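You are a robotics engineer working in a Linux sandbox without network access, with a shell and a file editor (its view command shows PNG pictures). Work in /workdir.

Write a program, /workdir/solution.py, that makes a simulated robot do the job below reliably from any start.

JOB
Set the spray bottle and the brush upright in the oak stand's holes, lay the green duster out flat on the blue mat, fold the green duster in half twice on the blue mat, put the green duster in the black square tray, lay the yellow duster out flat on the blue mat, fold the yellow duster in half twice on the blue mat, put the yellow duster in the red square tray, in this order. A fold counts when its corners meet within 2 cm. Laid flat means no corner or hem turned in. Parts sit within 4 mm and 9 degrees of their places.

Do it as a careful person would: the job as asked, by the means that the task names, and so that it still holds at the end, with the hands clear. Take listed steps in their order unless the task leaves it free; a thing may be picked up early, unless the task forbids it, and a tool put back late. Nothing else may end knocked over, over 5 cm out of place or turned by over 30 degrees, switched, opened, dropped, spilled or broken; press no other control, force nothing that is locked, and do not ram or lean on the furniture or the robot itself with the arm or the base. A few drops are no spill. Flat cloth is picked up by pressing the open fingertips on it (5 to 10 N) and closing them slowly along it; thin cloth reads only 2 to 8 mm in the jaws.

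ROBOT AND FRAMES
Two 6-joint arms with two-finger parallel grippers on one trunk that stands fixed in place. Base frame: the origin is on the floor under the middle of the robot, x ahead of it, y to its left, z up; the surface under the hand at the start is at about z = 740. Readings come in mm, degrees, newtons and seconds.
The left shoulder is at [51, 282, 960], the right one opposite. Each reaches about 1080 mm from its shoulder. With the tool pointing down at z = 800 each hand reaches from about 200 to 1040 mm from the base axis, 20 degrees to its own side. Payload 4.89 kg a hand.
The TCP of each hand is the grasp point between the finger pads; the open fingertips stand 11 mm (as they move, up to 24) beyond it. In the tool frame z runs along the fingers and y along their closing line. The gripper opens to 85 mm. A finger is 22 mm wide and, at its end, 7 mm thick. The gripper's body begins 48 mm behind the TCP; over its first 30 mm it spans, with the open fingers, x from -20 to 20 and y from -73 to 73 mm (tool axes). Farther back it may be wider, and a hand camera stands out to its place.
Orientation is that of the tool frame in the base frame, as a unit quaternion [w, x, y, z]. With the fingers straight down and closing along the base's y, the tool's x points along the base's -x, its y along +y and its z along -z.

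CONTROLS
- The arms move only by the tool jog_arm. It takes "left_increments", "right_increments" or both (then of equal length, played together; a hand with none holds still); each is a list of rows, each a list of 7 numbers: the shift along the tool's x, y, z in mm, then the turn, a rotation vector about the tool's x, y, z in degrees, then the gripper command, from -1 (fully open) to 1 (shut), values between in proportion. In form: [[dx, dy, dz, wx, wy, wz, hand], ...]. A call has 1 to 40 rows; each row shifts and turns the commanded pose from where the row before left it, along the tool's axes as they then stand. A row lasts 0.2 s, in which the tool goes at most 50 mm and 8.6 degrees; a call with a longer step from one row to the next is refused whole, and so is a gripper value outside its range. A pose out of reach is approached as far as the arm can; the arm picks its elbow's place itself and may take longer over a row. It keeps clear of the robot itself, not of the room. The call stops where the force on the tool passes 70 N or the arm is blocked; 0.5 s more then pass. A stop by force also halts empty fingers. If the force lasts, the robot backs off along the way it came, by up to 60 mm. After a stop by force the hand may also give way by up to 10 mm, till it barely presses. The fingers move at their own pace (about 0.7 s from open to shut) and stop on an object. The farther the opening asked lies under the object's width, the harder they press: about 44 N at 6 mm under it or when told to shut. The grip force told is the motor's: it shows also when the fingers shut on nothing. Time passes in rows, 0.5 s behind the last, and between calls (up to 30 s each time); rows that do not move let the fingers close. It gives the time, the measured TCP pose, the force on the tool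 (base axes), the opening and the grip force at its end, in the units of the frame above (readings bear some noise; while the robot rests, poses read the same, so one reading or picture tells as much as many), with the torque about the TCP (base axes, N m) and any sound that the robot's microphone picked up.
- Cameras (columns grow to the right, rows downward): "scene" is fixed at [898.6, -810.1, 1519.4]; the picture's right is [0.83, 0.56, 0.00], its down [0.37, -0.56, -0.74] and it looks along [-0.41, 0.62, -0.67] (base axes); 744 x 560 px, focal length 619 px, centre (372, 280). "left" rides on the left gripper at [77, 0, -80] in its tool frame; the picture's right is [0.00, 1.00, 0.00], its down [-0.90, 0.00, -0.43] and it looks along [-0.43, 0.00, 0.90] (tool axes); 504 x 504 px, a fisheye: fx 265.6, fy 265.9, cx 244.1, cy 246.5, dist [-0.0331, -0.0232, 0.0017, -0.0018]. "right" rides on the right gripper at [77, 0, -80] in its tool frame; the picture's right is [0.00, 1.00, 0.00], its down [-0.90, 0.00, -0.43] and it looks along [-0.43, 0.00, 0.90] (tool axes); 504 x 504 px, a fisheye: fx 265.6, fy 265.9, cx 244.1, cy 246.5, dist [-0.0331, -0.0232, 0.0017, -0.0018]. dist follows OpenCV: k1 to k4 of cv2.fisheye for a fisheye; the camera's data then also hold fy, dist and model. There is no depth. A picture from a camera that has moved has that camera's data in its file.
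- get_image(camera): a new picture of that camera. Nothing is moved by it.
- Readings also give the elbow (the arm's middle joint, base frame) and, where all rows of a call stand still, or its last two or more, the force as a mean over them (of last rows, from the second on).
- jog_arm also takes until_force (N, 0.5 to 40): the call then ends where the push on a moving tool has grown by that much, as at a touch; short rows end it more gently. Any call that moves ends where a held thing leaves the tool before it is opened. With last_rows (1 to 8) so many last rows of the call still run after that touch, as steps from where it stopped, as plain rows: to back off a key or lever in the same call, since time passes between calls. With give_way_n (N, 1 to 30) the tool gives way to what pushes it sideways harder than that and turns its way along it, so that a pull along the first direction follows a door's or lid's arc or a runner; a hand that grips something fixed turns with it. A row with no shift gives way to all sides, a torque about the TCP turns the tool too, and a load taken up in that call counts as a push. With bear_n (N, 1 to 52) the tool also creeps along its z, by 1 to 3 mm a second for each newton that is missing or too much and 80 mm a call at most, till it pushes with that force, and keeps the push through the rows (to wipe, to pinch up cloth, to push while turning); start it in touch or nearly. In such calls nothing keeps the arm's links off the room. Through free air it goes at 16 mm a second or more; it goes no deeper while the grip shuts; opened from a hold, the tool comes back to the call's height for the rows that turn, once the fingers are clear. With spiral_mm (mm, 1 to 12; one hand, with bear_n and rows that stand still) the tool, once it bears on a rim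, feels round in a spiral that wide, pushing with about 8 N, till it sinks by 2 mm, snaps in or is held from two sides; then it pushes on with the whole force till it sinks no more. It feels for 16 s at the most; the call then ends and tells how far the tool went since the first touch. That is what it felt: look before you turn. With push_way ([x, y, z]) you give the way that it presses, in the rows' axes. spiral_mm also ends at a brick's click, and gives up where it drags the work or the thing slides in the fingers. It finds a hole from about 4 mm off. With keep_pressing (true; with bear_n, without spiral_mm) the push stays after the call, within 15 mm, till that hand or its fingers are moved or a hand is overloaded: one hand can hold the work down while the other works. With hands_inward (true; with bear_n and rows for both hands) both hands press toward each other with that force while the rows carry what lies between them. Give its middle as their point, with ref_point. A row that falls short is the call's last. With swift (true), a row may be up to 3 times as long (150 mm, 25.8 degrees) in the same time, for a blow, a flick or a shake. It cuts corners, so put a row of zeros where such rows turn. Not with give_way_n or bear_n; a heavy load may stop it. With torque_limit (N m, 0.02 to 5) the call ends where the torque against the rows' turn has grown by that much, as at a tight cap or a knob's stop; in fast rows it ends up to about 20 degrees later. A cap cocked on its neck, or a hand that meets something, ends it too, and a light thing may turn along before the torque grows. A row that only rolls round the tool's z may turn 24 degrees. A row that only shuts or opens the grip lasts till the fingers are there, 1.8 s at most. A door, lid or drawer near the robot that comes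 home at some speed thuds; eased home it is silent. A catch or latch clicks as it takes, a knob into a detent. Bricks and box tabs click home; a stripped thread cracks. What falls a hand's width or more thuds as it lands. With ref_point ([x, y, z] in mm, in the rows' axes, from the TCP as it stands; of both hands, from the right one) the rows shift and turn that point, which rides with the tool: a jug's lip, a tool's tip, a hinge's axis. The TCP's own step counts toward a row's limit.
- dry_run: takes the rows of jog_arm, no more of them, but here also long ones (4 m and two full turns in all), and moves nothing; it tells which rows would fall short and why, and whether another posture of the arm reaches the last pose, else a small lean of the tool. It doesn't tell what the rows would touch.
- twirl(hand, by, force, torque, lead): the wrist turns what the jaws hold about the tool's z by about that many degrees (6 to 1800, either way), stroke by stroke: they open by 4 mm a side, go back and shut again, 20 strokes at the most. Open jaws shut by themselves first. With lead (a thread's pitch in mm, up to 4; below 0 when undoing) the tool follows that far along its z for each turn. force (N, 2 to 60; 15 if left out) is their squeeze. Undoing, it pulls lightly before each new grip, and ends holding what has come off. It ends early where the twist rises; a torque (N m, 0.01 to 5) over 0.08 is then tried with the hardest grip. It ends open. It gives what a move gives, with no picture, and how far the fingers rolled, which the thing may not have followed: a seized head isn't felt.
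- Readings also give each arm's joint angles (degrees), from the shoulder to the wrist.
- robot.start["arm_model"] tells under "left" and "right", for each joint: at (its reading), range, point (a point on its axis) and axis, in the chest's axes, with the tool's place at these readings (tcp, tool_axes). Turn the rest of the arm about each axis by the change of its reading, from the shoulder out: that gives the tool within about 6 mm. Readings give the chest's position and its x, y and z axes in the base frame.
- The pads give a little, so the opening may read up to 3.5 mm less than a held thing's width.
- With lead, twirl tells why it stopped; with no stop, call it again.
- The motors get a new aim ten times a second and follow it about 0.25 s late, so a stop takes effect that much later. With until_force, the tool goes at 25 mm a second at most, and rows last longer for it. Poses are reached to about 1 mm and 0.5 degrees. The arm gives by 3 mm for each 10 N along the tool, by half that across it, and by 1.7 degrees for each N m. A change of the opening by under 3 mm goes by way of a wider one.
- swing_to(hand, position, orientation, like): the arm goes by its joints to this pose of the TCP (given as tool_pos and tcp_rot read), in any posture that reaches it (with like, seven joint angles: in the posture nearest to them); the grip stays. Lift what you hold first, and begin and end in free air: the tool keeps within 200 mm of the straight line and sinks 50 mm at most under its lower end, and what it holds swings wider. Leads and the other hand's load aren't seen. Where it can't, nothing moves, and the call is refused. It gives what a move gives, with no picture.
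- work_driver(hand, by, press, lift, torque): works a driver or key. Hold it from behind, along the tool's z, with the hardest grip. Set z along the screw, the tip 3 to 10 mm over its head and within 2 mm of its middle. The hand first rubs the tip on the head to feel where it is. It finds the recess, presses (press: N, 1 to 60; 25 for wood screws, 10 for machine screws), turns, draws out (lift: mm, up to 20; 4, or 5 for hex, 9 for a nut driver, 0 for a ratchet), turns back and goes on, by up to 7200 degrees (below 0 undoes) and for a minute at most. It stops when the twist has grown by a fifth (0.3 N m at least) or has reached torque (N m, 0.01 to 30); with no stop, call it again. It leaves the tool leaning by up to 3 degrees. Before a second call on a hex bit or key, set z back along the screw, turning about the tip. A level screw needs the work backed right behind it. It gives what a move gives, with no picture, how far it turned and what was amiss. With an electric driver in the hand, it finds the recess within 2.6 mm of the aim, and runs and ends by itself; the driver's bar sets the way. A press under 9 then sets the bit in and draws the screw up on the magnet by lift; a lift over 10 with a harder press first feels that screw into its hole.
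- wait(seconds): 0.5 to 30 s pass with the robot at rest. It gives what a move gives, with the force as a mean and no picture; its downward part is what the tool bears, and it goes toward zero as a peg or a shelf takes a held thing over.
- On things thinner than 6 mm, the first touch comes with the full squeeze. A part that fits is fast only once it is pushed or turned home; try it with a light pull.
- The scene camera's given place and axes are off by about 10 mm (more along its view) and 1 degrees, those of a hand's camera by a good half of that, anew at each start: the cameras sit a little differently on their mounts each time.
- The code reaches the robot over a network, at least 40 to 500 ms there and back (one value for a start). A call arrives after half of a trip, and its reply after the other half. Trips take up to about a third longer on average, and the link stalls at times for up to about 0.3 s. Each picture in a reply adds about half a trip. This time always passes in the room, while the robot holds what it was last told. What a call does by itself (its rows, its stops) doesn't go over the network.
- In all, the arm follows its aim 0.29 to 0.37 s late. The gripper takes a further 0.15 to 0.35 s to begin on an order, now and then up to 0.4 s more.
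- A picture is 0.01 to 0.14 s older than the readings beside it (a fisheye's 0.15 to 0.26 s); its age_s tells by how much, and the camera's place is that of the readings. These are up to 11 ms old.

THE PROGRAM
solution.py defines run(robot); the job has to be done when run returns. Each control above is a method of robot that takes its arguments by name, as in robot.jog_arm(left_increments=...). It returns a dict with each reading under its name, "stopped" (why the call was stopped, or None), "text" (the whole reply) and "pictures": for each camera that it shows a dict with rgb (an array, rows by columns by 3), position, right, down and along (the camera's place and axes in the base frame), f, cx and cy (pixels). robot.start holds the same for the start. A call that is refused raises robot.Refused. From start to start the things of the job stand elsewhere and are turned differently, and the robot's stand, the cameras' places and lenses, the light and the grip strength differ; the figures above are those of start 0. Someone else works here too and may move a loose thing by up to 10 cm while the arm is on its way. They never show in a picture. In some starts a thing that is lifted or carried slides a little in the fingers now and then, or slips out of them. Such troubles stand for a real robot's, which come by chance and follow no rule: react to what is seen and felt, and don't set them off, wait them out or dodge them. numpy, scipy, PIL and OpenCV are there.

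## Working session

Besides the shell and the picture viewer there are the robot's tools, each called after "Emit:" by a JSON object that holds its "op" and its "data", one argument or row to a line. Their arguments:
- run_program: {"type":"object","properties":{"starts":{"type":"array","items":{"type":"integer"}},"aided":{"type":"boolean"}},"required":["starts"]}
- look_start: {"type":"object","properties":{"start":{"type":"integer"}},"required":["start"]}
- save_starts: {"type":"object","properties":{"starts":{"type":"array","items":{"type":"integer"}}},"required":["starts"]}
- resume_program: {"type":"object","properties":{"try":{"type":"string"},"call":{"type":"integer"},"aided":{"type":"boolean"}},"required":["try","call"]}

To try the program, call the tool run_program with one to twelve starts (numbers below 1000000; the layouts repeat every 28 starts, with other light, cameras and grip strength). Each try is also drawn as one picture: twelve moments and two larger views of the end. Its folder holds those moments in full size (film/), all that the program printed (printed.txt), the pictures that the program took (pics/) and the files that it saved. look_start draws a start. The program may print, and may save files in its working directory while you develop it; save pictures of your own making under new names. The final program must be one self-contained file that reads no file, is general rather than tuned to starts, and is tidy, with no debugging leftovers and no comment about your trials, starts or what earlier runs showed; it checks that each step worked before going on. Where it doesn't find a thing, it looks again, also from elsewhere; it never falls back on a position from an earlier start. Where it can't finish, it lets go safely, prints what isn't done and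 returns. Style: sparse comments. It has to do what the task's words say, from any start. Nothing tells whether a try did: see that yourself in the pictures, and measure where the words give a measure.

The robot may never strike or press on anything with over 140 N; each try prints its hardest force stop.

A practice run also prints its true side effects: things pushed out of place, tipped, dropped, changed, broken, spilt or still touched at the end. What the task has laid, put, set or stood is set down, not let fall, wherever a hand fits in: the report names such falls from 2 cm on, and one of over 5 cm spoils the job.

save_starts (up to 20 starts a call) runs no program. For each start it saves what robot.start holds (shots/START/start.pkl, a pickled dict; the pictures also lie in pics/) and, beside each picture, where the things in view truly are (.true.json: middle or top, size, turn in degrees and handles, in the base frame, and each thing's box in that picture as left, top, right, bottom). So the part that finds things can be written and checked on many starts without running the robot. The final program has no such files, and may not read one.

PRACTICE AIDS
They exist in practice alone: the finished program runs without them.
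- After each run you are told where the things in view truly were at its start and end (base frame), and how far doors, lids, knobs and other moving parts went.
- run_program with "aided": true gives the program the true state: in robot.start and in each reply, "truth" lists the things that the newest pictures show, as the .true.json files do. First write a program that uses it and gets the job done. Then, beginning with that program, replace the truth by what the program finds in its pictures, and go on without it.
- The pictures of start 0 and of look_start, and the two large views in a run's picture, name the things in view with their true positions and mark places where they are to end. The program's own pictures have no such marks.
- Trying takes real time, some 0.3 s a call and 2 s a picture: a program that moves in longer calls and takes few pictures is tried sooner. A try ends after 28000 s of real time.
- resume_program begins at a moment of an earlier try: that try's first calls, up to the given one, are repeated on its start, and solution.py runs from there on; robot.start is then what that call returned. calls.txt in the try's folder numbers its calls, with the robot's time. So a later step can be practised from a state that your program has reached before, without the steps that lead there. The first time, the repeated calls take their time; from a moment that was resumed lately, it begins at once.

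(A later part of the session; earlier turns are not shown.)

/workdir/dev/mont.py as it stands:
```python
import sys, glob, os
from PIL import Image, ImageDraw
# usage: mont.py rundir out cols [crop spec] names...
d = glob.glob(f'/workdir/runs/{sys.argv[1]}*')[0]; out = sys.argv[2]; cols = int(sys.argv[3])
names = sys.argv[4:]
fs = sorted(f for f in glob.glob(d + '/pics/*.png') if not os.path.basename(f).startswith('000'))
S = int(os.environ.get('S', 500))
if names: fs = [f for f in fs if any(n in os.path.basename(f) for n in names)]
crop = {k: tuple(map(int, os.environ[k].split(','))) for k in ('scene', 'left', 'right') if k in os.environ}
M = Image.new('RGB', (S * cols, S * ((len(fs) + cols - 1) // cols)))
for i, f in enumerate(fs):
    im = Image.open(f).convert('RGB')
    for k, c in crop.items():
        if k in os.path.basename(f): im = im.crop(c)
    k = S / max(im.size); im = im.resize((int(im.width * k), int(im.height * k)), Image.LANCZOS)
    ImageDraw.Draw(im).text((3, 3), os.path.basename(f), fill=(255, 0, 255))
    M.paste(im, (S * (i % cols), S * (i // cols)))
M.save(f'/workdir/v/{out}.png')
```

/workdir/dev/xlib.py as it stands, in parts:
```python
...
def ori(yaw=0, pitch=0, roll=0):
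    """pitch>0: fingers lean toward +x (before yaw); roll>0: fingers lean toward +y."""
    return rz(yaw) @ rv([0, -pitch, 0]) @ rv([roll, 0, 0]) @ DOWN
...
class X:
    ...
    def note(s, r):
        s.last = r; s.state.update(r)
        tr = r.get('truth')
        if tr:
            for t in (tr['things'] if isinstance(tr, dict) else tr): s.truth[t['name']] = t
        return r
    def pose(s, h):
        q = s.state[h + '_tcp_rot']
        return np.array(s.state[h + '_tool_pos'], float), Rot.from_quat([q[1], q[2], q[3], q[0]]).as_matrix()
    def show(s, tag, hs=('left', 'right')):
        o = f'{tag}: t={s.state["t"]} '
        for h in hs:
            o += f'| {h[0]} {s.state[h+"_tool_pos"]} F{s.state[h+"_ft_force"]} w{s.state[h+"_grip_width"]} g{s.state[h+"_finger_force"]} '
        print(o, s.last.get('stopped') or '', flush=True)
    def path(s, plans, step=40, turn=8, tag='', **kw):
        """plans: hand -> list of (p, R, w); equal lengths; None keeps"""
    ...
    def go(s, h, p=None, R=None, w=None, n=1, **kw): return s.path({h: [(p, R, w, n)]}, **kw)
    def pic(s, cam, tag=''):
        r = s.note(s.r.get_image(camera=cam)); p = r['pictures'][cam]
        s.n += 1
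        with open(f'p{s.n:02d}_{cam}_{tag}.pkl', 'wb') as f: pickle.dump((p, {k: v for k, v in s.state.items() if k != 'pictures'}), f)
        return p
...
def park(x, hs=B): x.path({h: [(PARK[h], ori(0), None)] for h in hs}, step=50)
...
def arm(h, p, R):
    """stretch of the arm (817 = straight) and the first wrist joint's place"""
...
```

Emit:
{"op": "run_program", "data": {
  "starts": [19,1],
  "aided": true
}}

```text
start 19: the program ran to its end; ended at 97 s after 55 calls; force stops 0; side effects: none; picture: runs/008_start19/film.png
truly, at the start (base frame, mm): oak stand middle [754.0, -482.0, 756.0], turned -30.0 degrees; spray bottle middle [534.0, -422.0, 790.0], turned 38.0 degrees; dusting brush middle [641.0, -522.0, 780.0], turned -132.0 degrees; green duster middle [520.0, 391.0, 751.0]; blue mat top [635.0, -5.0, 742.0], turned -90.0 degrees; duster tray black top [540.0, -290.0, 744.0], turned -91.0 degrees; yellow duster middle [814.0, 320.0, 753.0]; duster tray red top [812.0, -287.0, 744.0], turned -70.0 degrees; square tray middle [540.0, -290.0, 750.0], turned -91.0 degrees; square tray middle [812.0, -287.0, 750.0], turned -70.0 degrees
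truly, at the end (base frame, mm): oak stand middle [754.0, -482.0, 756.0], turned -30.0 degrees; spray bottle middle [534.0, -422.0, 790.0], turned 38.0 degrees; dusting brush middle [641.0, -522.0, 780.0], turned -132.0 degrees; green duster middle [539.0, -290.0, 759.0]; blue mat top [635.0, -5.0, 742.0], turned -90.0 degrees; duster tray black top [540.0, -290.0, 744.0], turned -91.0 degrees; yellow duster middle [814.0, 320.0, 753.0]; duster tray red top [812.0, -287.0, 744.0], turned -70.0 degrees; square tray middle [540.0, -290.0, 750.0], turned -91.0 degrees; square tray middle [812.0, -287.0, 750.0], turned -70.0 degrees
F[-0.6, -0.7, -0.3] w40.3 g0.0 | r [463.7, -97.8, 846.7] F[0.1, 0.5, 0.1] w39.6 g0.0  
    green [522.0, 7.0, 749.0] [[597.0, 135.0, 756.0], [474.0, 139.0, 748.0], [445.0, -120.0, 751.0], [571.0, -125.0, 755.0]] 762.0
: t=45.5 | r [378.9, -560.3, 999.2] F[-0.1, -0.7, -0.2] w39.6 g0.0  
    green [522.0, 7.0, 749.0] [[597.0, 135.0, 756.0], [474.0, 139.0, 748.0], [445.0, -120.0, 751.0], [571.0, -125.0, 755.0]] 762.0
   lean left 0 458.6285159905691 [ 483.1  251.5 1014.3]
near: t=49.8 | l [533.3, 121.6, 776.9] F[-0.3, 0.3, 0.4] w50.4 g0.0  
bear: t=51.4 | l [533.5, 121.0, 768.4] F[-0.1, 0.3, 4.2] w50.9 g0.6  
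close: t=54.1 | l [531.6, 99.5, 771.7] F[0.9, 2.4, 5.4] w7.6 g23.0  
: t=58.2 | l [511.3, -88.8, 788.9] F[-0.2, -1.1, 1.3] w7.2 g22.5  
    green [514.0, -60.0, 757.0] [[584.0, -9.0, 755.0], [455.0, 9.0, 755.0], [444.0, -114.0, 751.0], [570.0, -122.0, 754.0]] 792.0
release: t=61.3 | l [507.7, -110.9, 878.2] F[0.0, 0.3, -0.2] w49.4 g0.1  
    green [514.0, -63.0, 754.0] [[585.0, -8.0, 754.0], [456.0, 11.0, 754.0], [447.0, -133.0, 748.0], [566.0, -141.0, 772.0]] 777.0
: t=64.4 | l [428.4, -201.8, 798.6] F[-0.3, -0.4, -0.4] w84.8 g0.1  
: t=66.2 | l [426.4, -204.3, 898.7] F[1.0, -0.3, 1.0] w84.8 g0.1  
: t=69.6 | l [449.5, 399.3, 1002.4] F[0.1, 0.0, -0.8] w84.8 g0.0  
    green [514.0, -63.0, 754.0] [[585.0, -8.0, 754.0], [456.0, 11.0, 754.0], [447.0, -133.0, 748.0], [566.0, -141.0, 772.0]] 777.0
: t=74.5 | r [523.7, -0.5, 897.2] F[-0.1, 0.2, -0.6] w62.7 g0.1  
   lean right 0 480.5083473158754 [ 483.2 -201.6 1024.1]
near: t=76.6 | r [519.4, -13.5, 788.1] F[-0.1, 0.1, 0.1] w60.2 g0.1  
bear: t=78.2 | r [519.4, -13.2, 777.3] F[-0.2, 0.7, 0.0] w60.2 g0.0  
close: t=81.6 | r [517.4, -41.8, 778.9] F[0.2, 0.4, 9.1] w10.8 g25.4  
    green [513.0, -73.0, 755.0] [[578.0, -24.0, 755.0], [465.0, -5.0, 769.0], [447.0, -140.0, 748.0], [563.0, -146.0, 771.0]] 781.0
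: t=85.1 | r [512.0, -92.1, 904.3] F[-0.5, 0.1, 0.3] w9.8 g24.4  
    green [513.0, -97.0, 841.0] [[571.0, -72.0, 880.0], [453.0, -70.0, 880.0], [443.0, -116.0, 808.0], [552.0, -160.0, 798.0]] 903.0
: t=92.8 | r [540.0, -263.1, 786.3] F[-0.6, -1.1, 1.3] w9.8 g24.3  
    green [540.0, -299.0, 761.0] [[588.0, -369.0, 773.0], [599.0, -247.0, 767.0], [479.0, -246.0, 763.0], [481.0, -369.0, 761.0]] 787.0
release: t=96.2 | r [540.9, -235.1, 886.0] F[-0.6, -0.3, -0.4] w60.1 g0.0  
    green [539.0, -290.0, 759.0] [[602.0, -239.0, 754.0], [477.0, -228.0, 757.0], [481.0, -359.0, 757.0], [588.0, -363.0, 770.0]] 782.0

start 1: the program ran to its end; ended at 97 s after 55 calls; force stops 0; side effects: none; picture: runs/008_start1/film.png
truly, at the start (base frame, mm): oak stand middle [843.0, -395.0, 756.0], turned -157.0 degrees; spray bottle middle [712.0, -357.0, 790.0], turned 68.0 degrees; dusting brush middle [867.0, -310.0, 780.0], turned -89.0 degrees; green duster middle [713.0, 480.0, 751.0]; blue mat top [835.0, 95.0, 742.0], turned -90.0 degrees; duster tray black top [724.0, -200.0, 744.0], turned -100.0 degrees; yellow duster middle [1002.0, 448.0, 753.0]; duster tray red top [944.0, -188.0, 744.0], turned -87.0 degrees; square tray middle [724.0, -200.0, 750.0], turned -100.0 degrees; square tray middle [944.0, -188.0, 750.0], turned -87.0 degrees
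truly, at the end (base frame, mm): oak stand middle [843.0, -395.0, 756.0], turned -157.0 degrees; spray bottle middle [712.0, -357.0, 790.0], turned 68.0 degrees; dusting brush middle [867.0, -310.0, 780.0], turned -89.0 degrees; green duster middle [727.0, -197.0, 758.0]; blue mat top [835.0, 95.0, 742.0], turned -90.0 degrees; duster tray black top [724.0, -200.0, 744.0], turned -100.0 degrees; yellow duster middle [1002.0, 448.0, 753.0]; duster tray red top [944.0, -188.0, 744.0], turned -87.0 degrees; square tray middle [724.0, -200.0, 750.0], turned -100.0 degrees; square tray middle [944.0, -188.0, 750.0], turned -87.0 degrees
.8 | l [677.6, 184.8, 845.2] F[-0.3, -1.0, 0.6] w40.5 g0.1 | r [668.6, -35.0, 845.5] F[0.5, -0.4, 0.2] w39.8 g0.0  
    green [727.0, 74.0, 749.0] [[799.0, 203.0, 758.0], [676.0, 206.0, 747.0], [659.0, -58.0, 756.0], [782.0, -56.0, 754.0]] 762.0
: t=46.0 | r [380.1, -558.6, 998.2] F[0.0, -0.2, -0.3] w39.8 g0.0  
    green [727.0, 74.0, 749.0] [[799.0, 203.0, 758.0], [676.0, 206.0, 747.0], [659.0, -58.0, 756.0], [782.0, -56.0, 754.0]] 762.0
   lean left 0 611.5781014449988 [ 658.6  307.1 1014.3]
near: t=50.4 | l [736.7, 190.0, 777.3] F[0.1, -0.2, 0.5] w50.3 g0.0  
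bear: t=52.1 | l [737.1, 189.5, 768.0] F[-0.6, 0.4, 5.7] w50.3 g1.3  
close: t=54.8 | l [735.8, 168.0, 773.9] F[1.0, 2.5, 7.5] w8.4 g30.7  
: t=58.9 | l [722.1, -22.4, 786.4] F[0.4, 0.2, 2.1] w7.5 g28.3  
    green [722.0, 10.0, 756.0] [[791.0, 62.0, 752.0], [660.0, 75.0, 757.0], [658.0, -51.0, 756.0], [781.0, -52.0, 753.0]] 793.0
release: t=62.1 | l [721.2, -45.0, 876.5] F[-0.2, -0.3, 0.6] w50.3 g0.0  
    green [722.0, 5.0, 755.0] [[791.0, 62.0, 752.0], [661.0, 75.0, 757.0], [656.0, -62.0, 760.0], [779.0, -69.0, 772.0]] 780.0
: t=65.0 | l [635.7, -132.0, 800.0] F[0.8, -0.4, 1.0] w85.2 g0.0  
: t=66.7 | l [636.1, -130.7, 900.2] F[0.4, 0.2, 0.5] w85.2 g0.1  
: t=70.2 | l [449.3, 399.0, 998.0] F[0.0, -0.5, -0.3] w85.2 g0.1  
    green [722.0, 5.0, 755.0] [[791.0, 62.0, 752.0], [661.0, 75.0, 757.0], [656.0, -62.0, 760.0], [779.0, -69.0, 772.0]] 780.0
: t=75.4 | r [725.9, 68.7, 898.9] F[0.1, 0.7, 0.1] w60.5 g0.0  
   lean right 0 689.5776980807118 [ 683.9 -133.2 1024.1]
near: t=77.5 | r [725.8, 53.2, 785.8] F[0.1, -0.5, -1.3] w60.5 g0.0  
bear: t=79.2 | r [725.7, 53.2, 775.1] F[0.2, 0.4, 2.2] w60.5 g0.2  
close: t=81.8 | r [723.9, 25.5, 779.6] F[-0.8, 1.4, 8.1] w12.6 g31.3  
    green [721.0, -2.0, 756.0] [[777.0, 51.0, 763.0], [673.0, 62.0, 758.0], [655.0, -64.0, 759.0], [776.0, -72.0, 772.0]] 780.0
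: t=85.5 | r [720.9, -25.0, 905.3] F[0.0, -0.2, 0.1] w12.4 g30.8  
    green [721.0, -28.0, 843.0] [[776.0, -3.0, 888.0], [663.0, -4.0, 873.0], [655.0, -43.0, 807.0], [768.0, -84.0, 797.0]] 903.0
: t=92.9 | r [728.1, -176.0, 786.0] F[-0.6, -0.5, 2.3] w12.4 g30.5  
    green [725.0, -207.0, 760.0] [[787.0, -164.0, 768.0], [681.0, -139.0, 758.0], [659.0, -261.0, 757.0], [760.0, -284.0, 769.0]] 785.0
release: t=96.0 | r [732.2, -149.8, 885.6] F[1.0, 0.3, -0.2] w60.5 g0.0  
    green [727.0, -197.0, 758.0] [[795.0, -154.0, 766.0], [677.0, -124.0, 763.0], [660.0, -257.0, 759.0], [765.0, -277.0, 767.0]] 780.0
```

```bash
cd /workdir/dev; cat ../runs/008_start19/printed.txt | head -34; S=330 scene=280,30,620,330 python3 mont.py 008_start19 m 6; S=330 scene=280,90,620,390 python3 mont.py 008_start1/ m2 6
```

```text
(np.float64(547.6823133775262), array([ 523. ,  319.1, 1234.6])) (np.float64(568.7435035010346), array([ 490.4, -454.8, 1330.2]))
    green [520.0, 391.0, 751.0] [[627.0, 510.0, 743.0], [435.0, 523.0, 743.0], [415.0, 271.0, 743.0], [614.0, 261.0, 743.0]] 777.0
: t=4.4 | l [434.7, 347.3, 899.1] F[-0.4, 1.0, -0.5] w40.3 g0.0 | r [355.7, 169.0, 879.9] F[0.0, 0.2, -0.1] w40.3 g0.0  
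   lean left 20 276.94541980750887 [324.4 500.2 979.9]
   lean right 0 698.6026548888353 [ 486.3  131.2 1009.8]
near: t=7.0 | l [444.7, 492.7, 775.3] F[0.7, 0.5, 0.3] w40.3 g0.1 | r [428.1, 292.5, 772.0] F[0.2, -0.1, 0.1] w40.3 g0.1  
bear: t=8.7 | l [444.3, 495.8, 768.2] F[-0.1, -0.2, -0.1] w40.3 g0.5 | r [429.5, 292.8, 764.9] F[0.7, -0.9, 9.0] w41.2 g1.3  
close: t=11.4 | l [462.7, 495.2, 768.6] F[-2.5, 0.0, 7.4] w7.2 g23.0 | r [445.9, 292.0, 767.3] F[-1.5, 1.3, 6.7] w7.4 g5.4  
    green [523.0, 392.0, 752.0] [[627.0, 510.0, 743.0], [455.0, 521.0, 744.0], [439.0, 269.0, 744.0], [614.0, 261.0, 743.0]] 776.0
: t=18.4 | l [415.8, 102.9, 1011.0] F[0.0, -1.4, -0.3] w7.2 g23.0 | r [419.1, -111.6, 1012.0] F[-0.5, 1.3, 0.5] w6.7 g3.5  
    green [420.0, 1.0, 885.0] [[422.0, -132.0, 987.0], [411.0, 130.0, 777.0], [407.0, 131.0, 765.0], [414.0, -135.0, 990.0]] 1001.0
: t=24.8 | l [679.8, 101.5, 775.7] F[0.7, 0.1, 0.0] w7.2 g22.6 | r [678.7, -107.9, 774.6] F[-0.6, -0.2, 1.4] w6.7 g2.7  
    green [580.0, 5.0, 747.0] [[682.0, 119.0, 761.0], [466.0, 141.0, 749.0], [450.0, -121.0, 748.0], [681.0, -128.0, 749.0]] 768.0
release: t=27.8 | l [698.9, 101.1, 846.5] F[0.2, 0.5, 0.1] w40.0 g0.1 | r [696.7, -108.3, 844.2] F[-0.6, -0.7, -0.5] w40.4 g0.1  
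    green [584.0, 4.0, 745.0] [[719.0, 120.0, 758.0], [466.0, 140.0, 749.0], [452.0, -122.0, 748.0], [706.0, -135.0, 750.0]] 758.0
   lean left 0 591.6085160450367 [ 624.9  251.3 1009.8]
   lean right 0 576.3055310322846 [ 612.1 -262.3 1009.8]
near: t=30.3 | l [704.5, 101.2, 771.1] F[0.7, 0.9, -0.3] w40.0 g0.1 | r [693.9, -113.7, 772.6] F[-1.1, 0.1, 0.2] w40.4 g0.1  
bear: t=32.0 | l [705.3, 101.0, 767.2] F[-1.5, 1.0, 7.5] w40.7 g1.3 | r [694.5, -113.7, 767.3] F[-0.4, -1.7, 9.0] w41.1 g1.8  
close: t=34.6 | l [687.8, 100.9, 769.4] F[1.5, -2.0, 8.0] w6.8 g4.5 | r [677.2, -112.0, 769.4] F[0.8, 1.4, 7.9] w5.0 g4.2  
: t=38.7 | l [493.7, 114.0, 777.1] F[0.1, -0.3, 0.6] w2.8 g24.7 | r [482.4, -100.6, 777.1] F[0.1, -0.6, 1.4] w3.3 g24.5  
    green [524.0, 9.0, 750.0] [[592.0, 140.0, 756.0], [472.0, 137.0, 749.0], [453.0, -120.0, 746.0], [575.0, -123.0, 755.0]] 780.0
release: t=41.8 | l [476.1, 116.3, 845.7] F[-0.6, -0.7, -0.3] w40.3 g0.0 | r [463.7, -97.8, 846.7] F[0.1, 0.5, 0.1] w39.6 g0.0  
    green [522.0, 7.0, 749.0] [[597.0, 135.0, 756.0], [474.0, 139.0, 748.0], [445.0, -120.0, 751.0], [571.0, -125.0, 755.0]] 762.0
: t=45.5 | r [378.9, -560.3, 999.2] F[-0.1, -0.7, -0.2] w39.6 g0.0  
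    green [522.0, 7.0, 749.0] [[597.0, 135.0, 756.0], [474.0, 139.0, 748.0], [445.0, -120.0, 751.0], [571.0, -125.0, 755.0]] 762.0
   lean left 0 458.6285159905691 [ 483.1  251.5 1014.3]
near: t=49.8 | l [533.3, 121.6, 776.9] F[-0.3, 0.3, 0.4] w50.4 g0.0  
bear: t=51.4 | l [533.5, 121.0, 768.4] F[-0.1, 0.3, 4.2] w50.9 g0.6  
close: t=54.1 | l [531.6, 99.5, 771.7] F[0.9, 2.4, 5.4] w7.6 g23.0  
: t=58.2 | l [511.3, -88.8, 788.9] F[-0.2, -1.1, 1.3] w7.2 g22.5  
    green [514.0, -60.0, 757.0] [[584.0, -9.0, 755.0], [455.0, 9.0, 755.0], [444.0, -114.0, 751.0], [570.0, -122.0, 754.0]] 792.0
release: t=61.3 | l [507.7, -110.9, 878.2] F[0.0, 0.3, -0.2] w49.4 g0.1  
    green [514.0, -63.0, 754.0] [[585.0, -8.0, 754.0], [456.0, 11.0, 754.0], [447.0, -133.0, 748.0], [566.0, -141.0, 772.0]] 777.0Traceback (most recent call last):
    fh = fp.fileno()
         ^^^^^^^^^
AttributeError: '_idat' object has no attribute 'fileno'

During handling of the above exception, another exception occurred:

Traceback (most recent call last):
  File "/workdir/dev/mont.py", line 18, in <module>
    M.save(f'/workdir/v/{out}.png')
    ~~~~~~^^^^^^^^^^^^^^^^^^^^^^^^^
ValueError: cannot write empty image
```

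View /workdir/v/m.png

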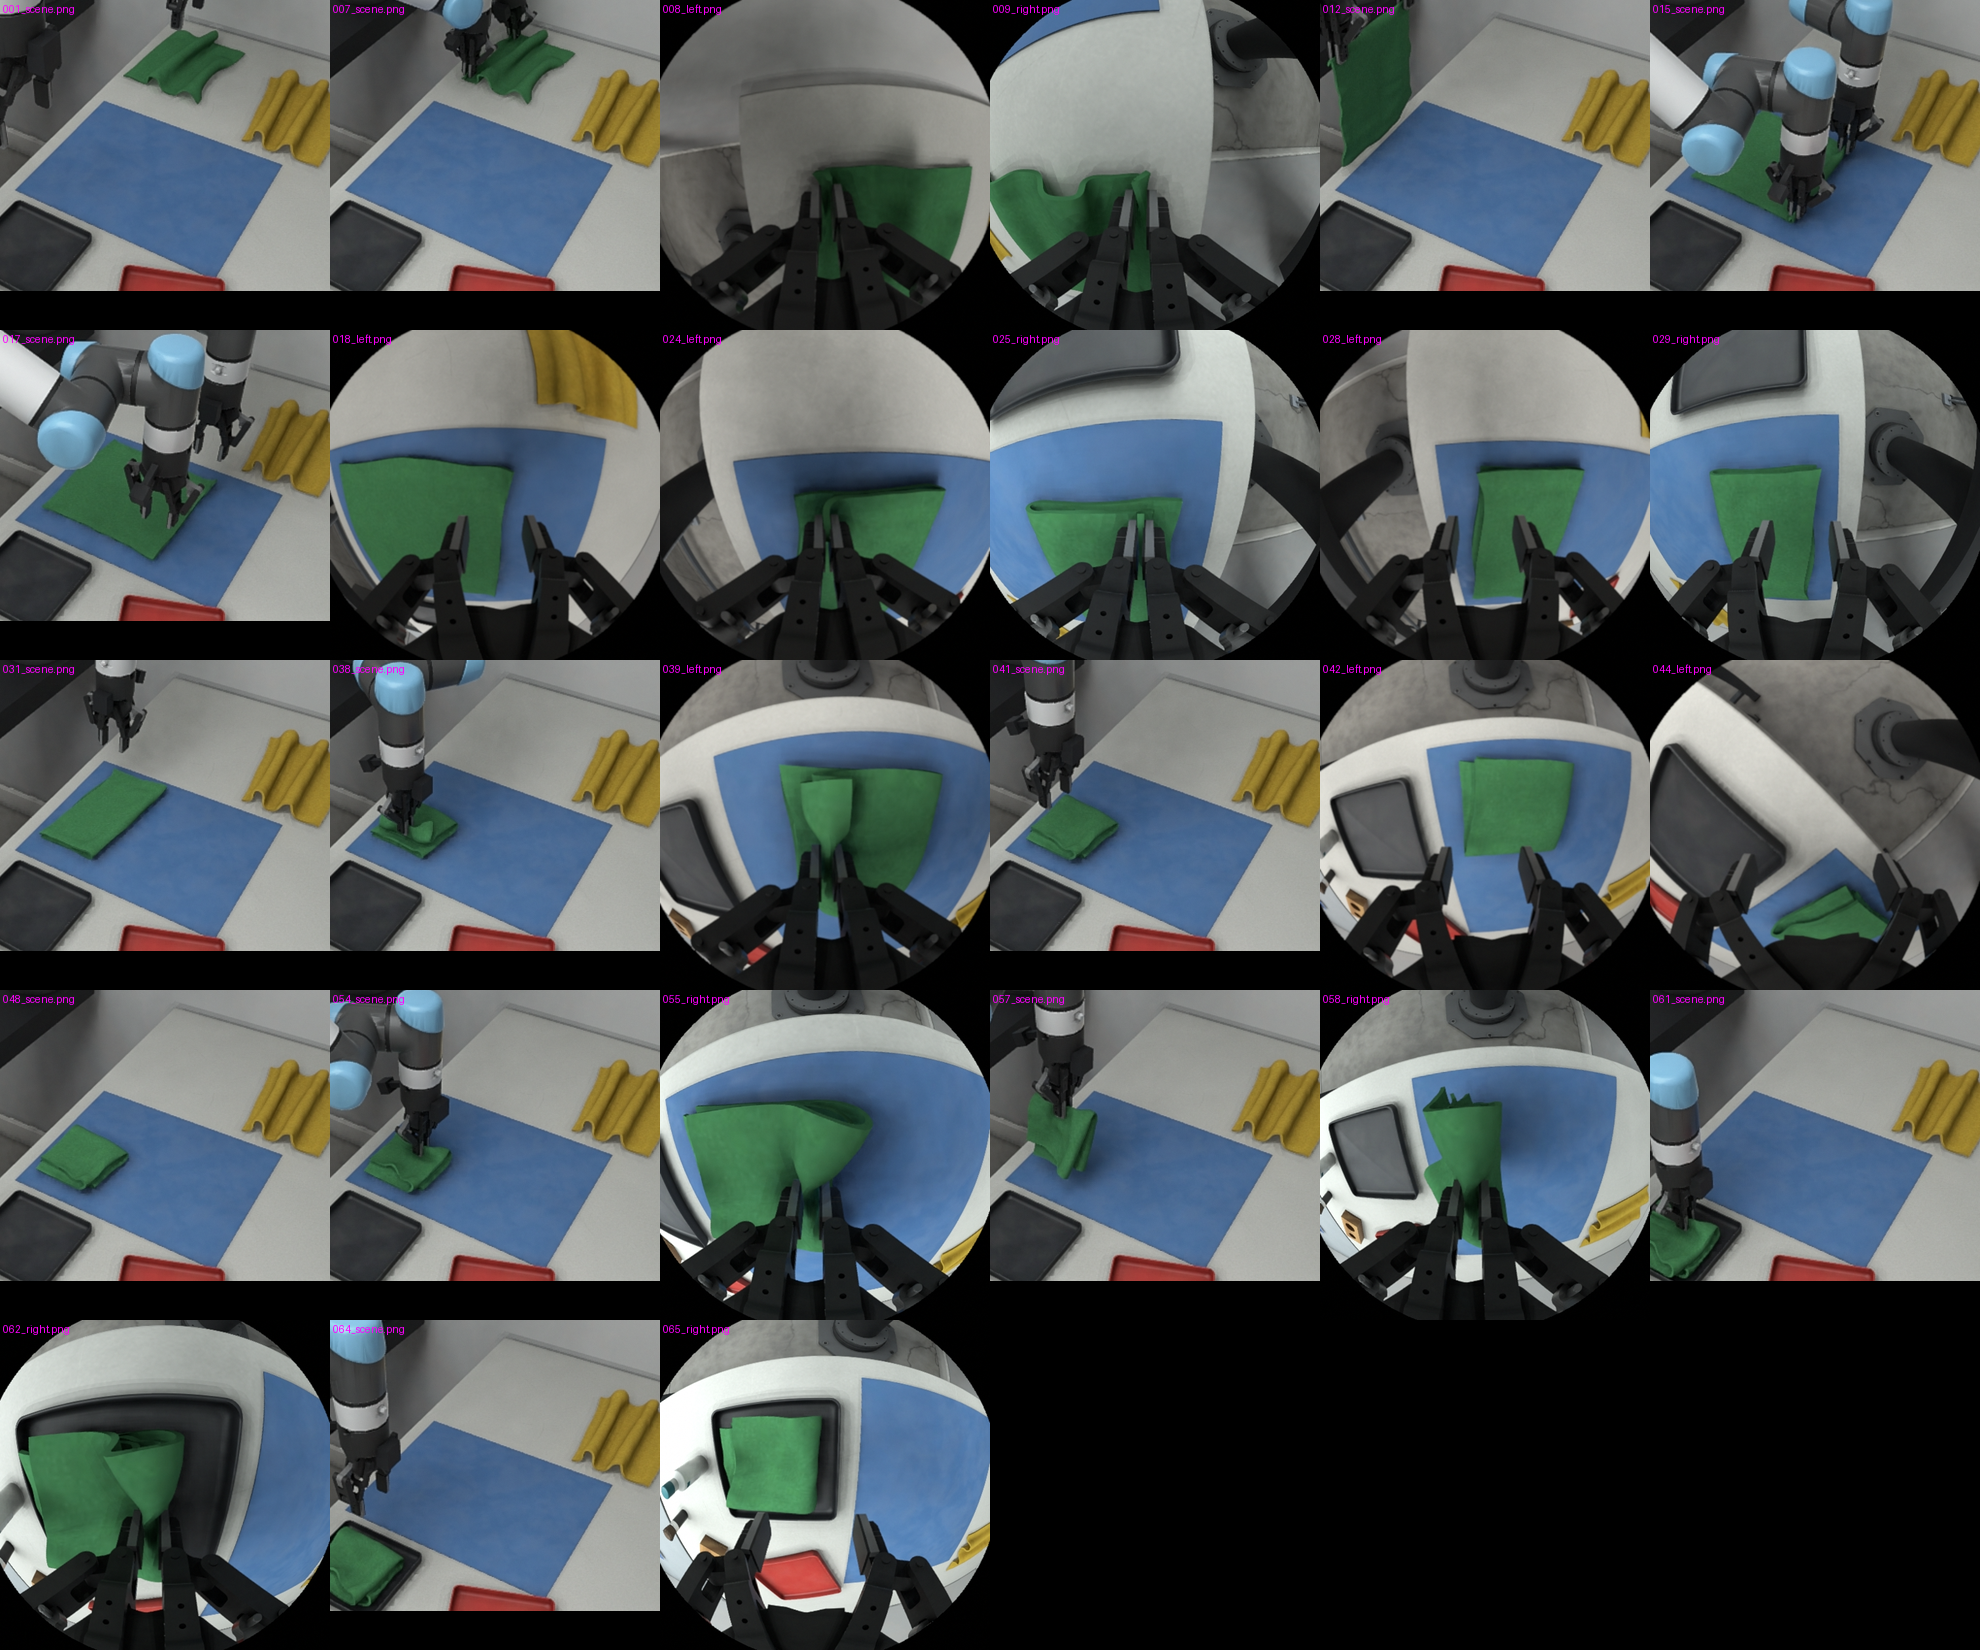

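```bash
cd /workdir/dev; sed -i "s|d = glob.glob(f'/workdir/runs/{sys.argv\[1\]}\*')\[0\]|d = sorted(glob.glob(f'/workdir/runs/{sys.argv[1]}*'))[0]|" mont.py; python3 -c "
from PIL import Image
M=Image.new('RGB',(2000,1000))
for j,r in enumerate(['008_start19','008_start1']):
  for i,(f,c) in enumerate([('028_left',(150,170,450,470)),('042_left',(170,100,400,330)),('044_left',(150,280,400,530)),('065_right',(60,100,300,340))]):
    M.paste(Image.open(f'../runs/{r}/pics/{f}.png').crop(c).resize((500,500),Image.LANCZOS),(500*i,500*j))
M.save('../v/m.png')"; head -22 ../runs/008_start1/printed.txt
```

```text
(np.float64(596.8883817089044), array([ 573.3,  471.1, 1260.3])) (np.float64(609.5297323970523), array([ 563.9, -357.4, 1297.3]))
    green [713.0, 480.0, 751.0] [[831.0, 372.0, 743.0], [794.0, 618.0, 743.0], [603.0, 592.0, 743.0], [635.0, 341.0, 743.0]] 777.0
: t=3.9 | l [602.7, 445.5, 900.5] F[0.6, 0.5, 0.6] w40.0 g0.1 | r [574.4, 239.9, 879.5] F[-0.6, 0.6, 0.5] w40.0 g0.0  
   lean left 15 478.75543134809544 [506.4 589.8 994.2]
   lean right 30 796.101594249413 [683.4  74.9 946.1]
near: t=6.5 | l [618.9, 568.4, 773.7] F[1.3, -0.7, 0.2] w40.0 g0.0 | r [647.2, 351.8, 774.5] F[-1.2, 0.4, 0.7] w40.0 g0.1  
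bear: t=8.1 | l [618.1, 570.6, 766.6] F[0.3, -0.9, 5.4] w40.2 g0.9 | r [647.0, 356.9, 767.6] F[0.4, -1.7, 5.3] w40.0 g0.7  
close: t=11.4 | l [636.4, 573.2, 768.9] F[-0.5, -1.0, 6.7] w4.6 g32.3 | r [663.7, 361.2, 769.1] F[-2.2, -0.1, 7.6] w6.1 g9.1  
    green [715.0, 482.0, 752.0] [[834.0, 373.0, 743.0], [794.0, 618.0, 743.0], [627.0, 591.0, 742.0], [660.0, 348.0, 744.0]] 776.0
: t=18.4 | l [616.4, 176.5, 1012.0] F[-0.3, 0.1, 0.2] w4.6 g31.4 | r [619.3, -33.0, 1011.5] F[0.1, -0.5, 0.3] w3.9 g32.0  
    green [618.0, 76.0, 883.0] [[632.0, -47.0, 808.0], [618.0, 194.0, 997.0], [591.0, 203.0, 769.0], [616.0, -58.0, 995.0]] 1002.0
: t=24.8 | l [878.2, 174.0, 774.3] F[-0.1, 0.3, 0.5] w4.6 g31.4 | r [878.2, -33.7, 774.9] F[-2.0, 0.0, 5.2] w4.4 g31.9  
    green [780.0, 75.0, 746.0] [[875.0, -58.0, 759.0], [880.0, 192.0, 760.0], [664.0, 209.0, 749.0], [653.0, -53.0, 748.0]] 768.0
release: t=27.6 | l [896.6, 174.5, 844.8] F[0.0, 0.2, 0.4] w40.0 g0.2 | r [895.2, -35.0, 834.5] F[-1.4, -0.3, -0.1] w39.7 g0.1  
    green [787.0, 74.0, 745.0] [[922.0, 191.0, 756.0], [668.0, 209.0, 749.0], [657.0, -53.0, 748.0], [911.0, -65.0, 748.0]] 756.0
   lean left 0 756.6307309320272 [ 807.2  311.7 1009.8]
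   lean right -10 773.2484318003617 [ 809.9 -236.  1001. ]
near: t=30.3 | l [908.6, 171.6, 771.2] F[-0.1, 0.1, -0.3] w40.0 g0.2 | r [899.6, -49.0, 773.1] F[-0.3, 0.0, -0.4] w39.7 g0.1  
bear: t=31.9 | l [909.0, 171.5, 767.1] F[-0.7, 0.7, 7.7] w40.9 g0.8 | r [899.8, -47.3, 767.9] F[-0.3, -0.5, 7.3] w39.8 g1.1  
close: t=34.6 | l [891.6, 172.0, 769.3] F[1.5, -0.6, 7.4] w4.4 g3.3 | r [882.9, -46.2, 769.9] F[0.5, -0.1, 7.3] w5.4 g6.8  
: t=38.7 | l [696.1, 183.3, 776.0] F[-0.6, 0.1, 0.2] w4.4 g3.1 | r [686.8, -34.6, 776.4] F[-0.4, 0.7, 0.7] w4.8 g5.5  
    green [727.0, 77.0, 750.0] [[794.0, 208.0, 758.0], [673.0, 204.0, 749.0], [660.0, -52.0, 746.0], [781.0, -54.0, 754.0]] 770.0Traceback (most recent call last):
  File "<string>", line 6, in <module>
    M.paste(Image.open(f'../runs/{r}/pics/{f}.png').crop(c).resize((500,500),Image.LANCZOS),(500*i,500*j))
            ~~~~~~~~~~^^^^^^^^^^^^^^^^^^^^^^^^^^^^^
    fp = builtins.open(filename, "rb")
FileNotFoundError: [Errno 2] No such file or directory: '../runs/008_start1/pics/065_right.png'
```

View /workdir/v/m.png

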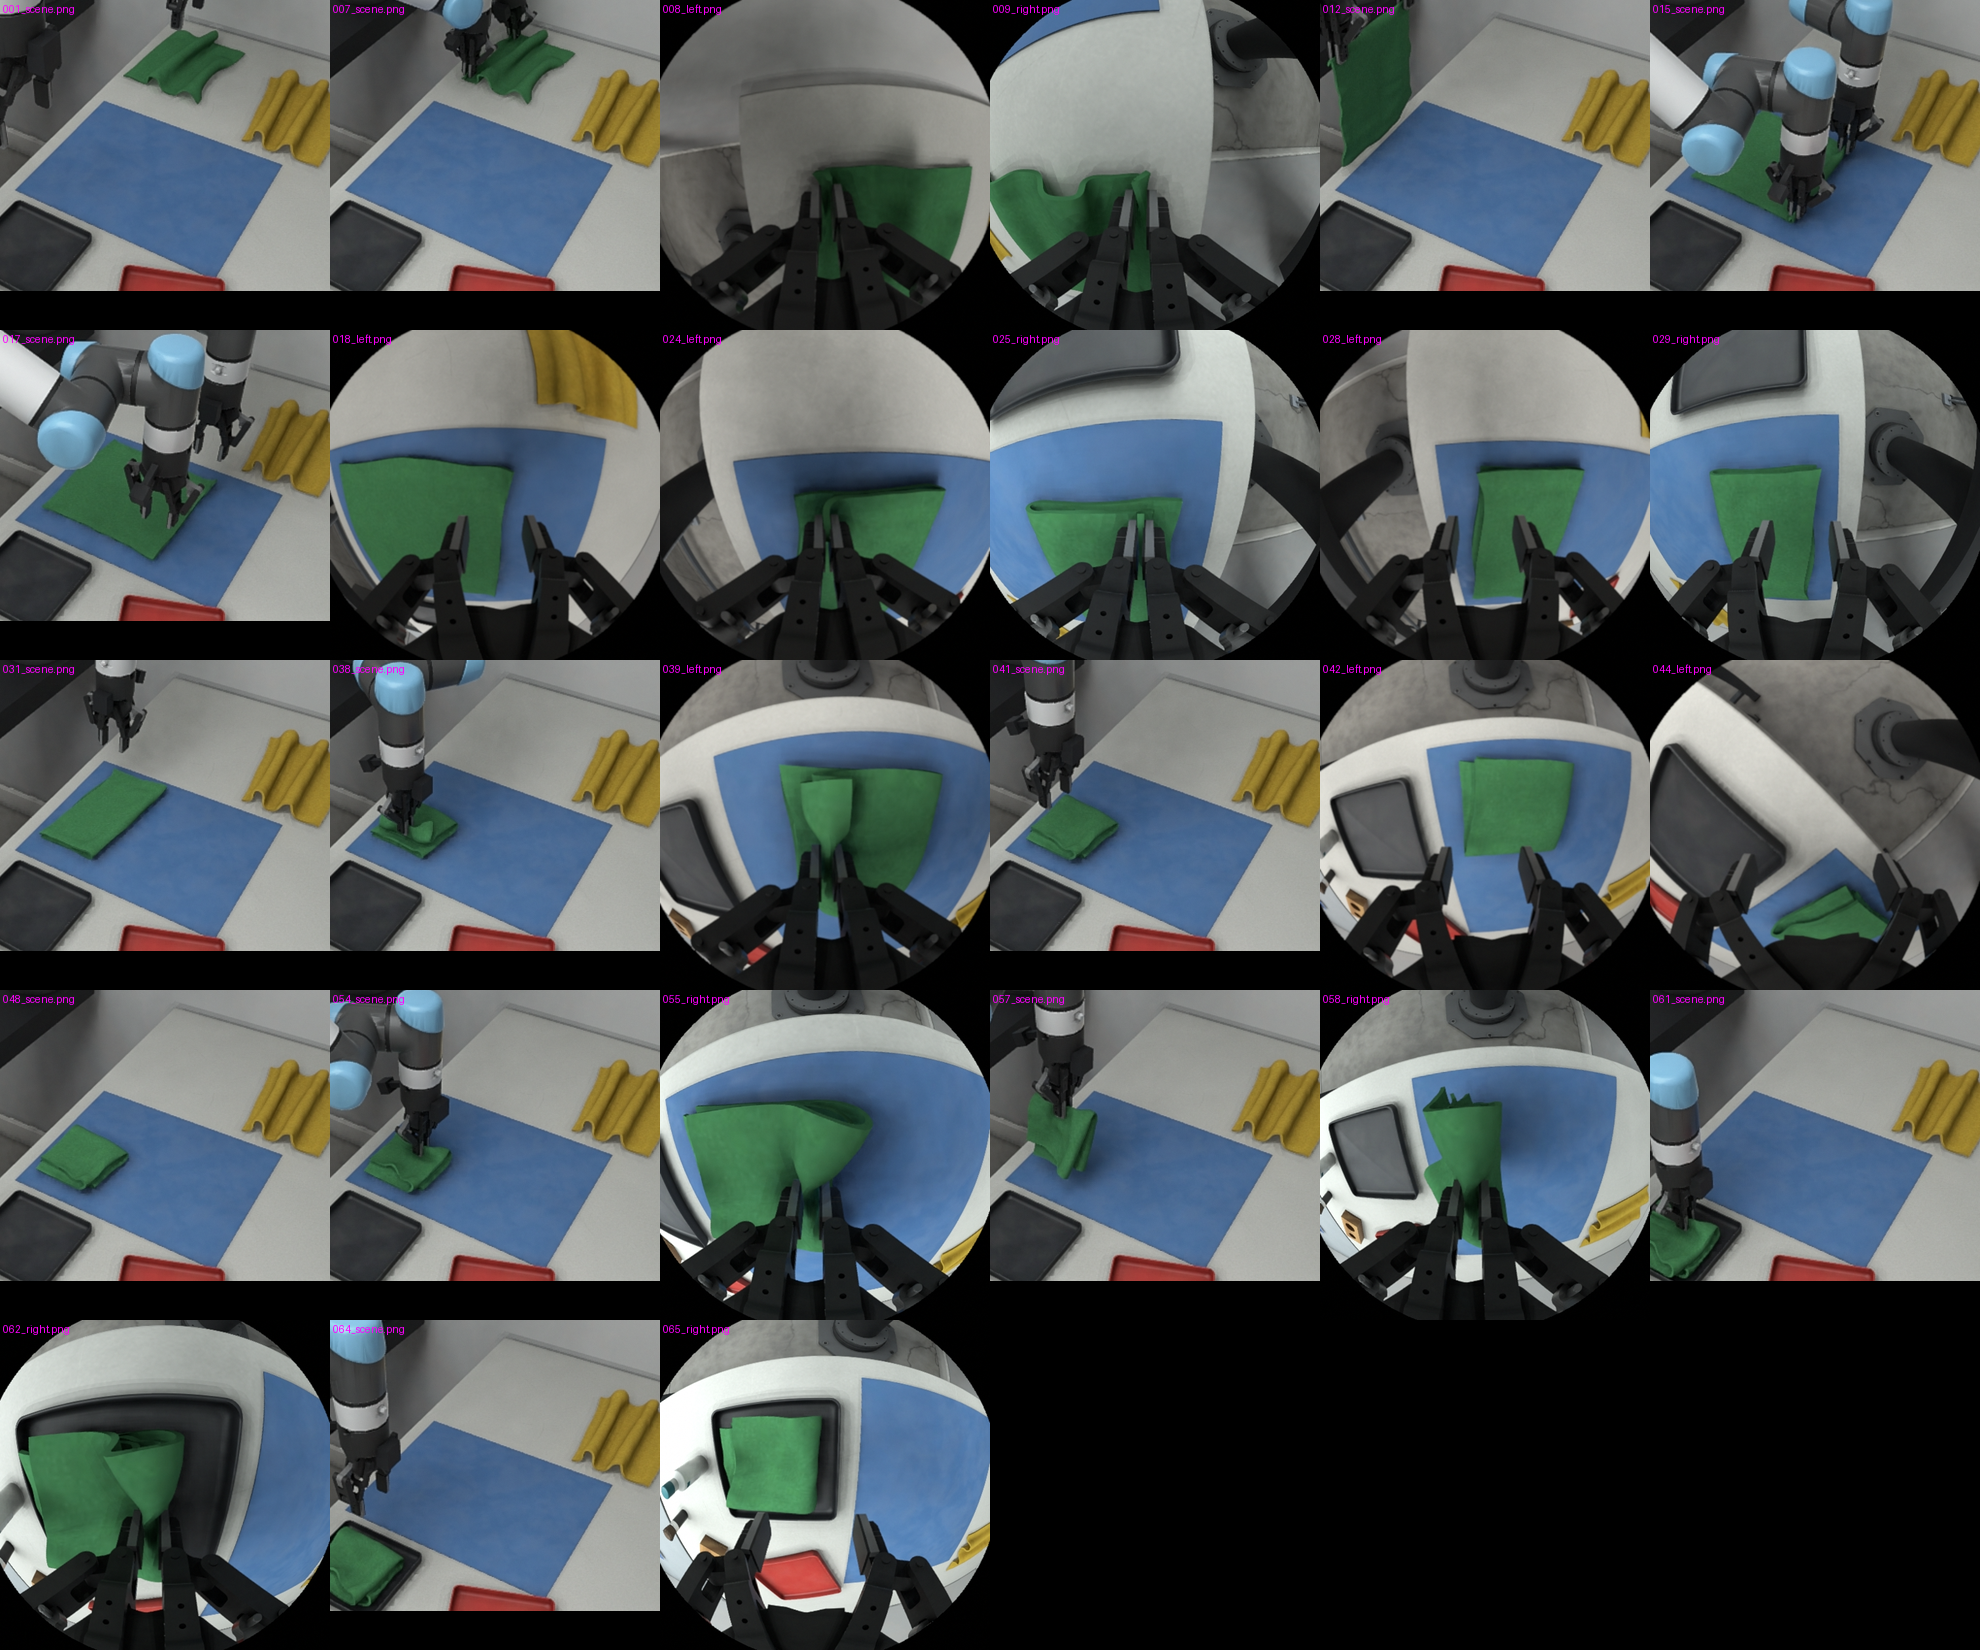

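```bash
cd /workdir/dev; python3 -c "
from PIL import Image
import glob
M=Image.new('RGB',(2000,1000))
for j,r in enumerate(['008_start19','008_start1']):
  L=sorted(glob.glob(f'../runs/{r}/pics/*left.png'));R=sorted(glob.glob(f'../runs/{r}/pics/*right.png'))
  for i,(f,c) in enumerate([(L[-4],(150,170,450,470)),(L[-2],(170,100,400,330)),(L[-1],(150,280,400,530)),(R[-1],(60,100,300,340))]):
    M.paste(Image.open(f).crop(c).resize((500,500),Image.LANCZOS),(500*i,500*j))
M.save('../v/m.png')"
```

```text
(no output)
```

View /workdir/v/m.png

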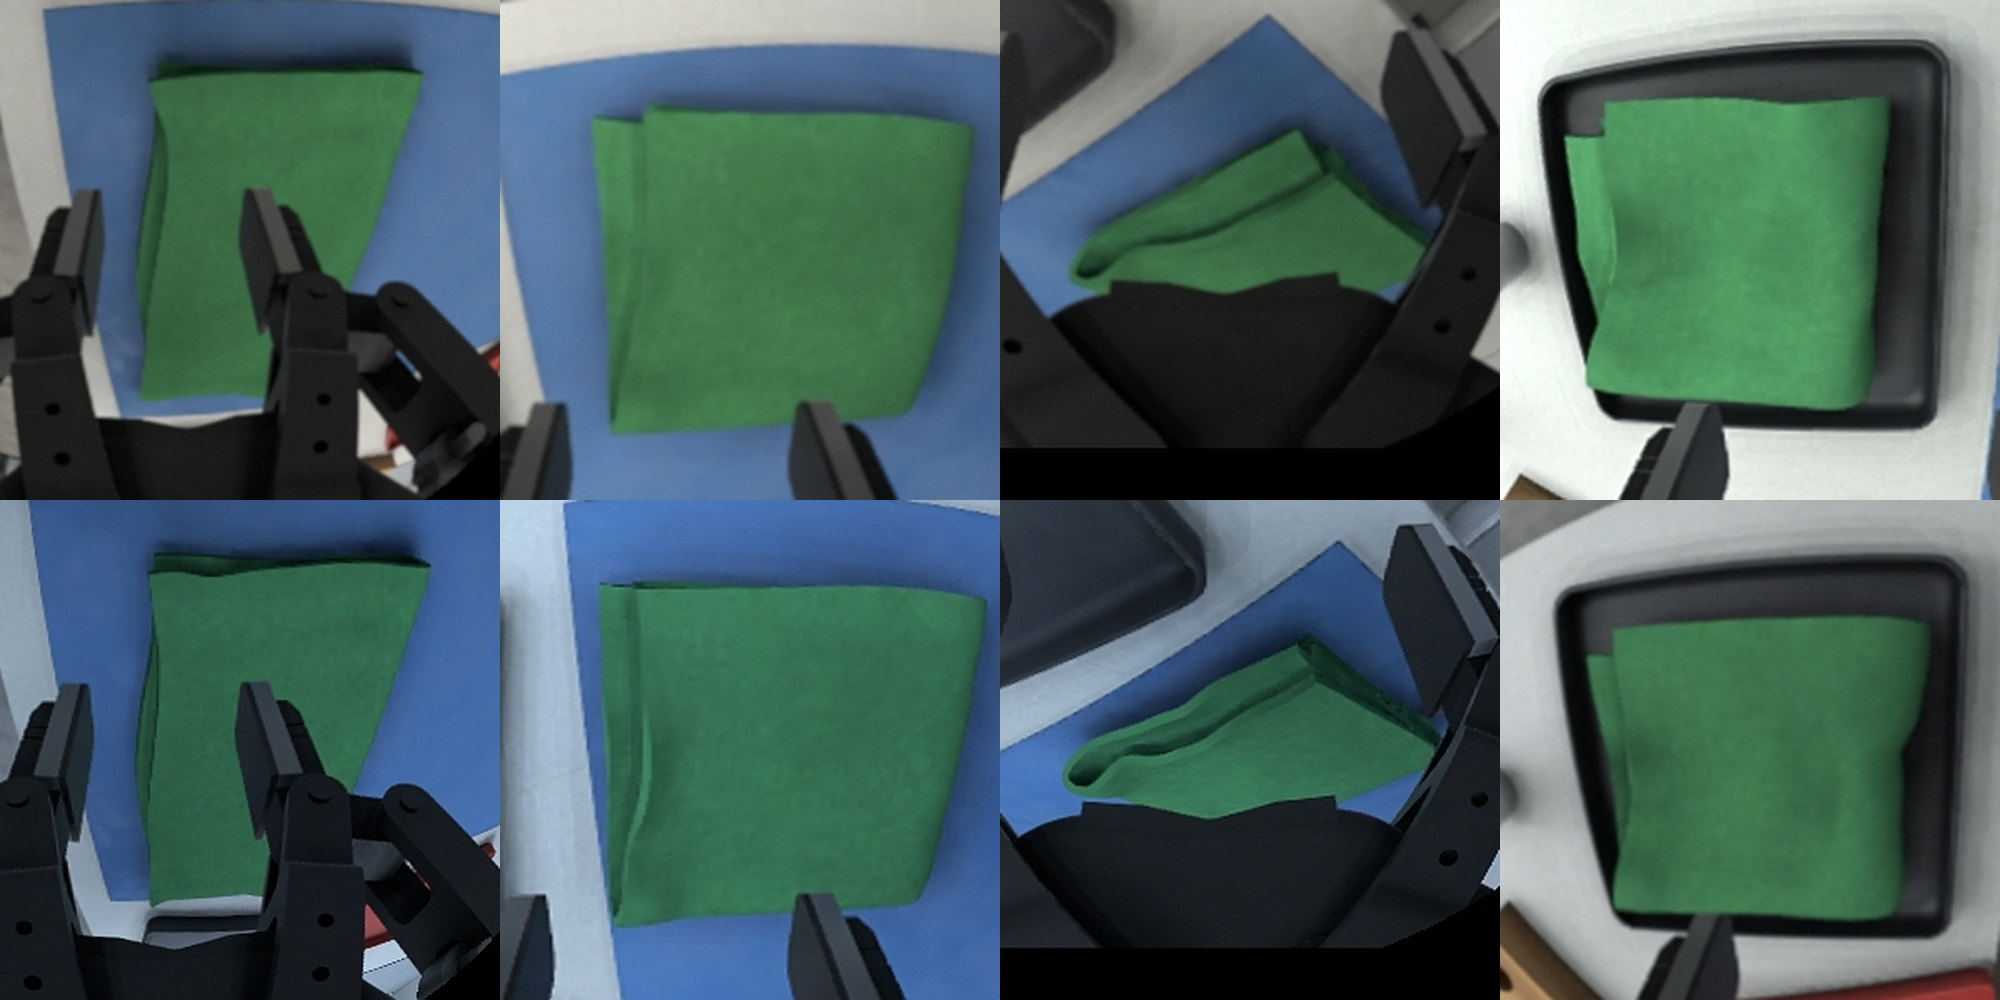

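```bash
cd /workdir/dev; cat > e7.py <<'EOF'
def camat(h, c, yaw, pitch=0):
    R = ori(yaw, pitch); return np.array(c, float) - R @ [77, 0, -80], R
def run(robot):
    x = X(robot)
    mat = np.array(x.truth['blue mat']['top'])
    json.dump(x.truth, open('truth.json', 'w'))
    def to(h, c, yaw, pitch, tag, z0=None):
        for a in range(pitch, 45, 3):
            p, R = camat(h, c, yaw, a)
            if arm(h, p, R)[0] < 805: break
        x.path({h: [(p, R, 85), (None, None, None, 2)]}, step=50, turn=8.5)
        q, Q = x.pose(h); e1 = q - p
        x.pic(h, tag); q, Q = x.pose(h)
        print('   err', tag, a, e1, q - p, Rot.from_matrix(Q @ R.T).as_rotvec(degrees=True))
    park(x, ['right'])
    for h, s in (('left', 1), ('right', -1)):
        to(h, [mat[0] - 120, mat[1] + 60 * s, 1080], 0, 0, 'cal')
        to(h, [mat[0] - 60, mat[1] + 60 * s, 960], -90 * s, 0, 'cal')
        to(h, [mat[0] - 60, mat[1] - 30 * s, 1020], 70 * s, -15, 'cal')
        if h == 'left':
            g = x.truth['green duster']['centre']; to(h, [g[0] - 80, g[1] - 30, 1020], 0, 0, 'green')
            g = x.truth['yellow duster']['centre']; to(h, [g[0] - 120, g[1] - 30, 1020], 0, 0, 'yellow')
            park(x, ['left'])
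    to('right', [mat[0] - 130, mat[1] - 430, 1130], 0, 0, 'over')
    to('right', [mat[0] - 0, mat[1] - 480, 1100], 0, 0, 'over')
    for n, z in (('spray bottle', 970), ('dusting brush', 970), ('oak stand', 970), ('duster tray black', 980), ('duster tray red', 980)):
        t = x.truth[n]; c = t.get('centre', t.get('top'))
        to('right', [c[0] - 20, c[1], z], 0, 0, n.split()[-1])
    for i in range(3):
        x.go('right', n=2, tag='still')
    x.note(robot.jog_arm(right_increments=[[0, 0, -40, 0, 0, 0, -1]] * 2)); x.show('up')
    x.note(robot.jog_arm(right_increments=[[0, 0, 40, 0, 0, 0, -1]] * 2)); x.show('down')
    x.note(robot.wait(seconds=1)); x.show('wait')
EOF
cat xlib.py e7.py > ../solution.py
```

```text
(no output)
```

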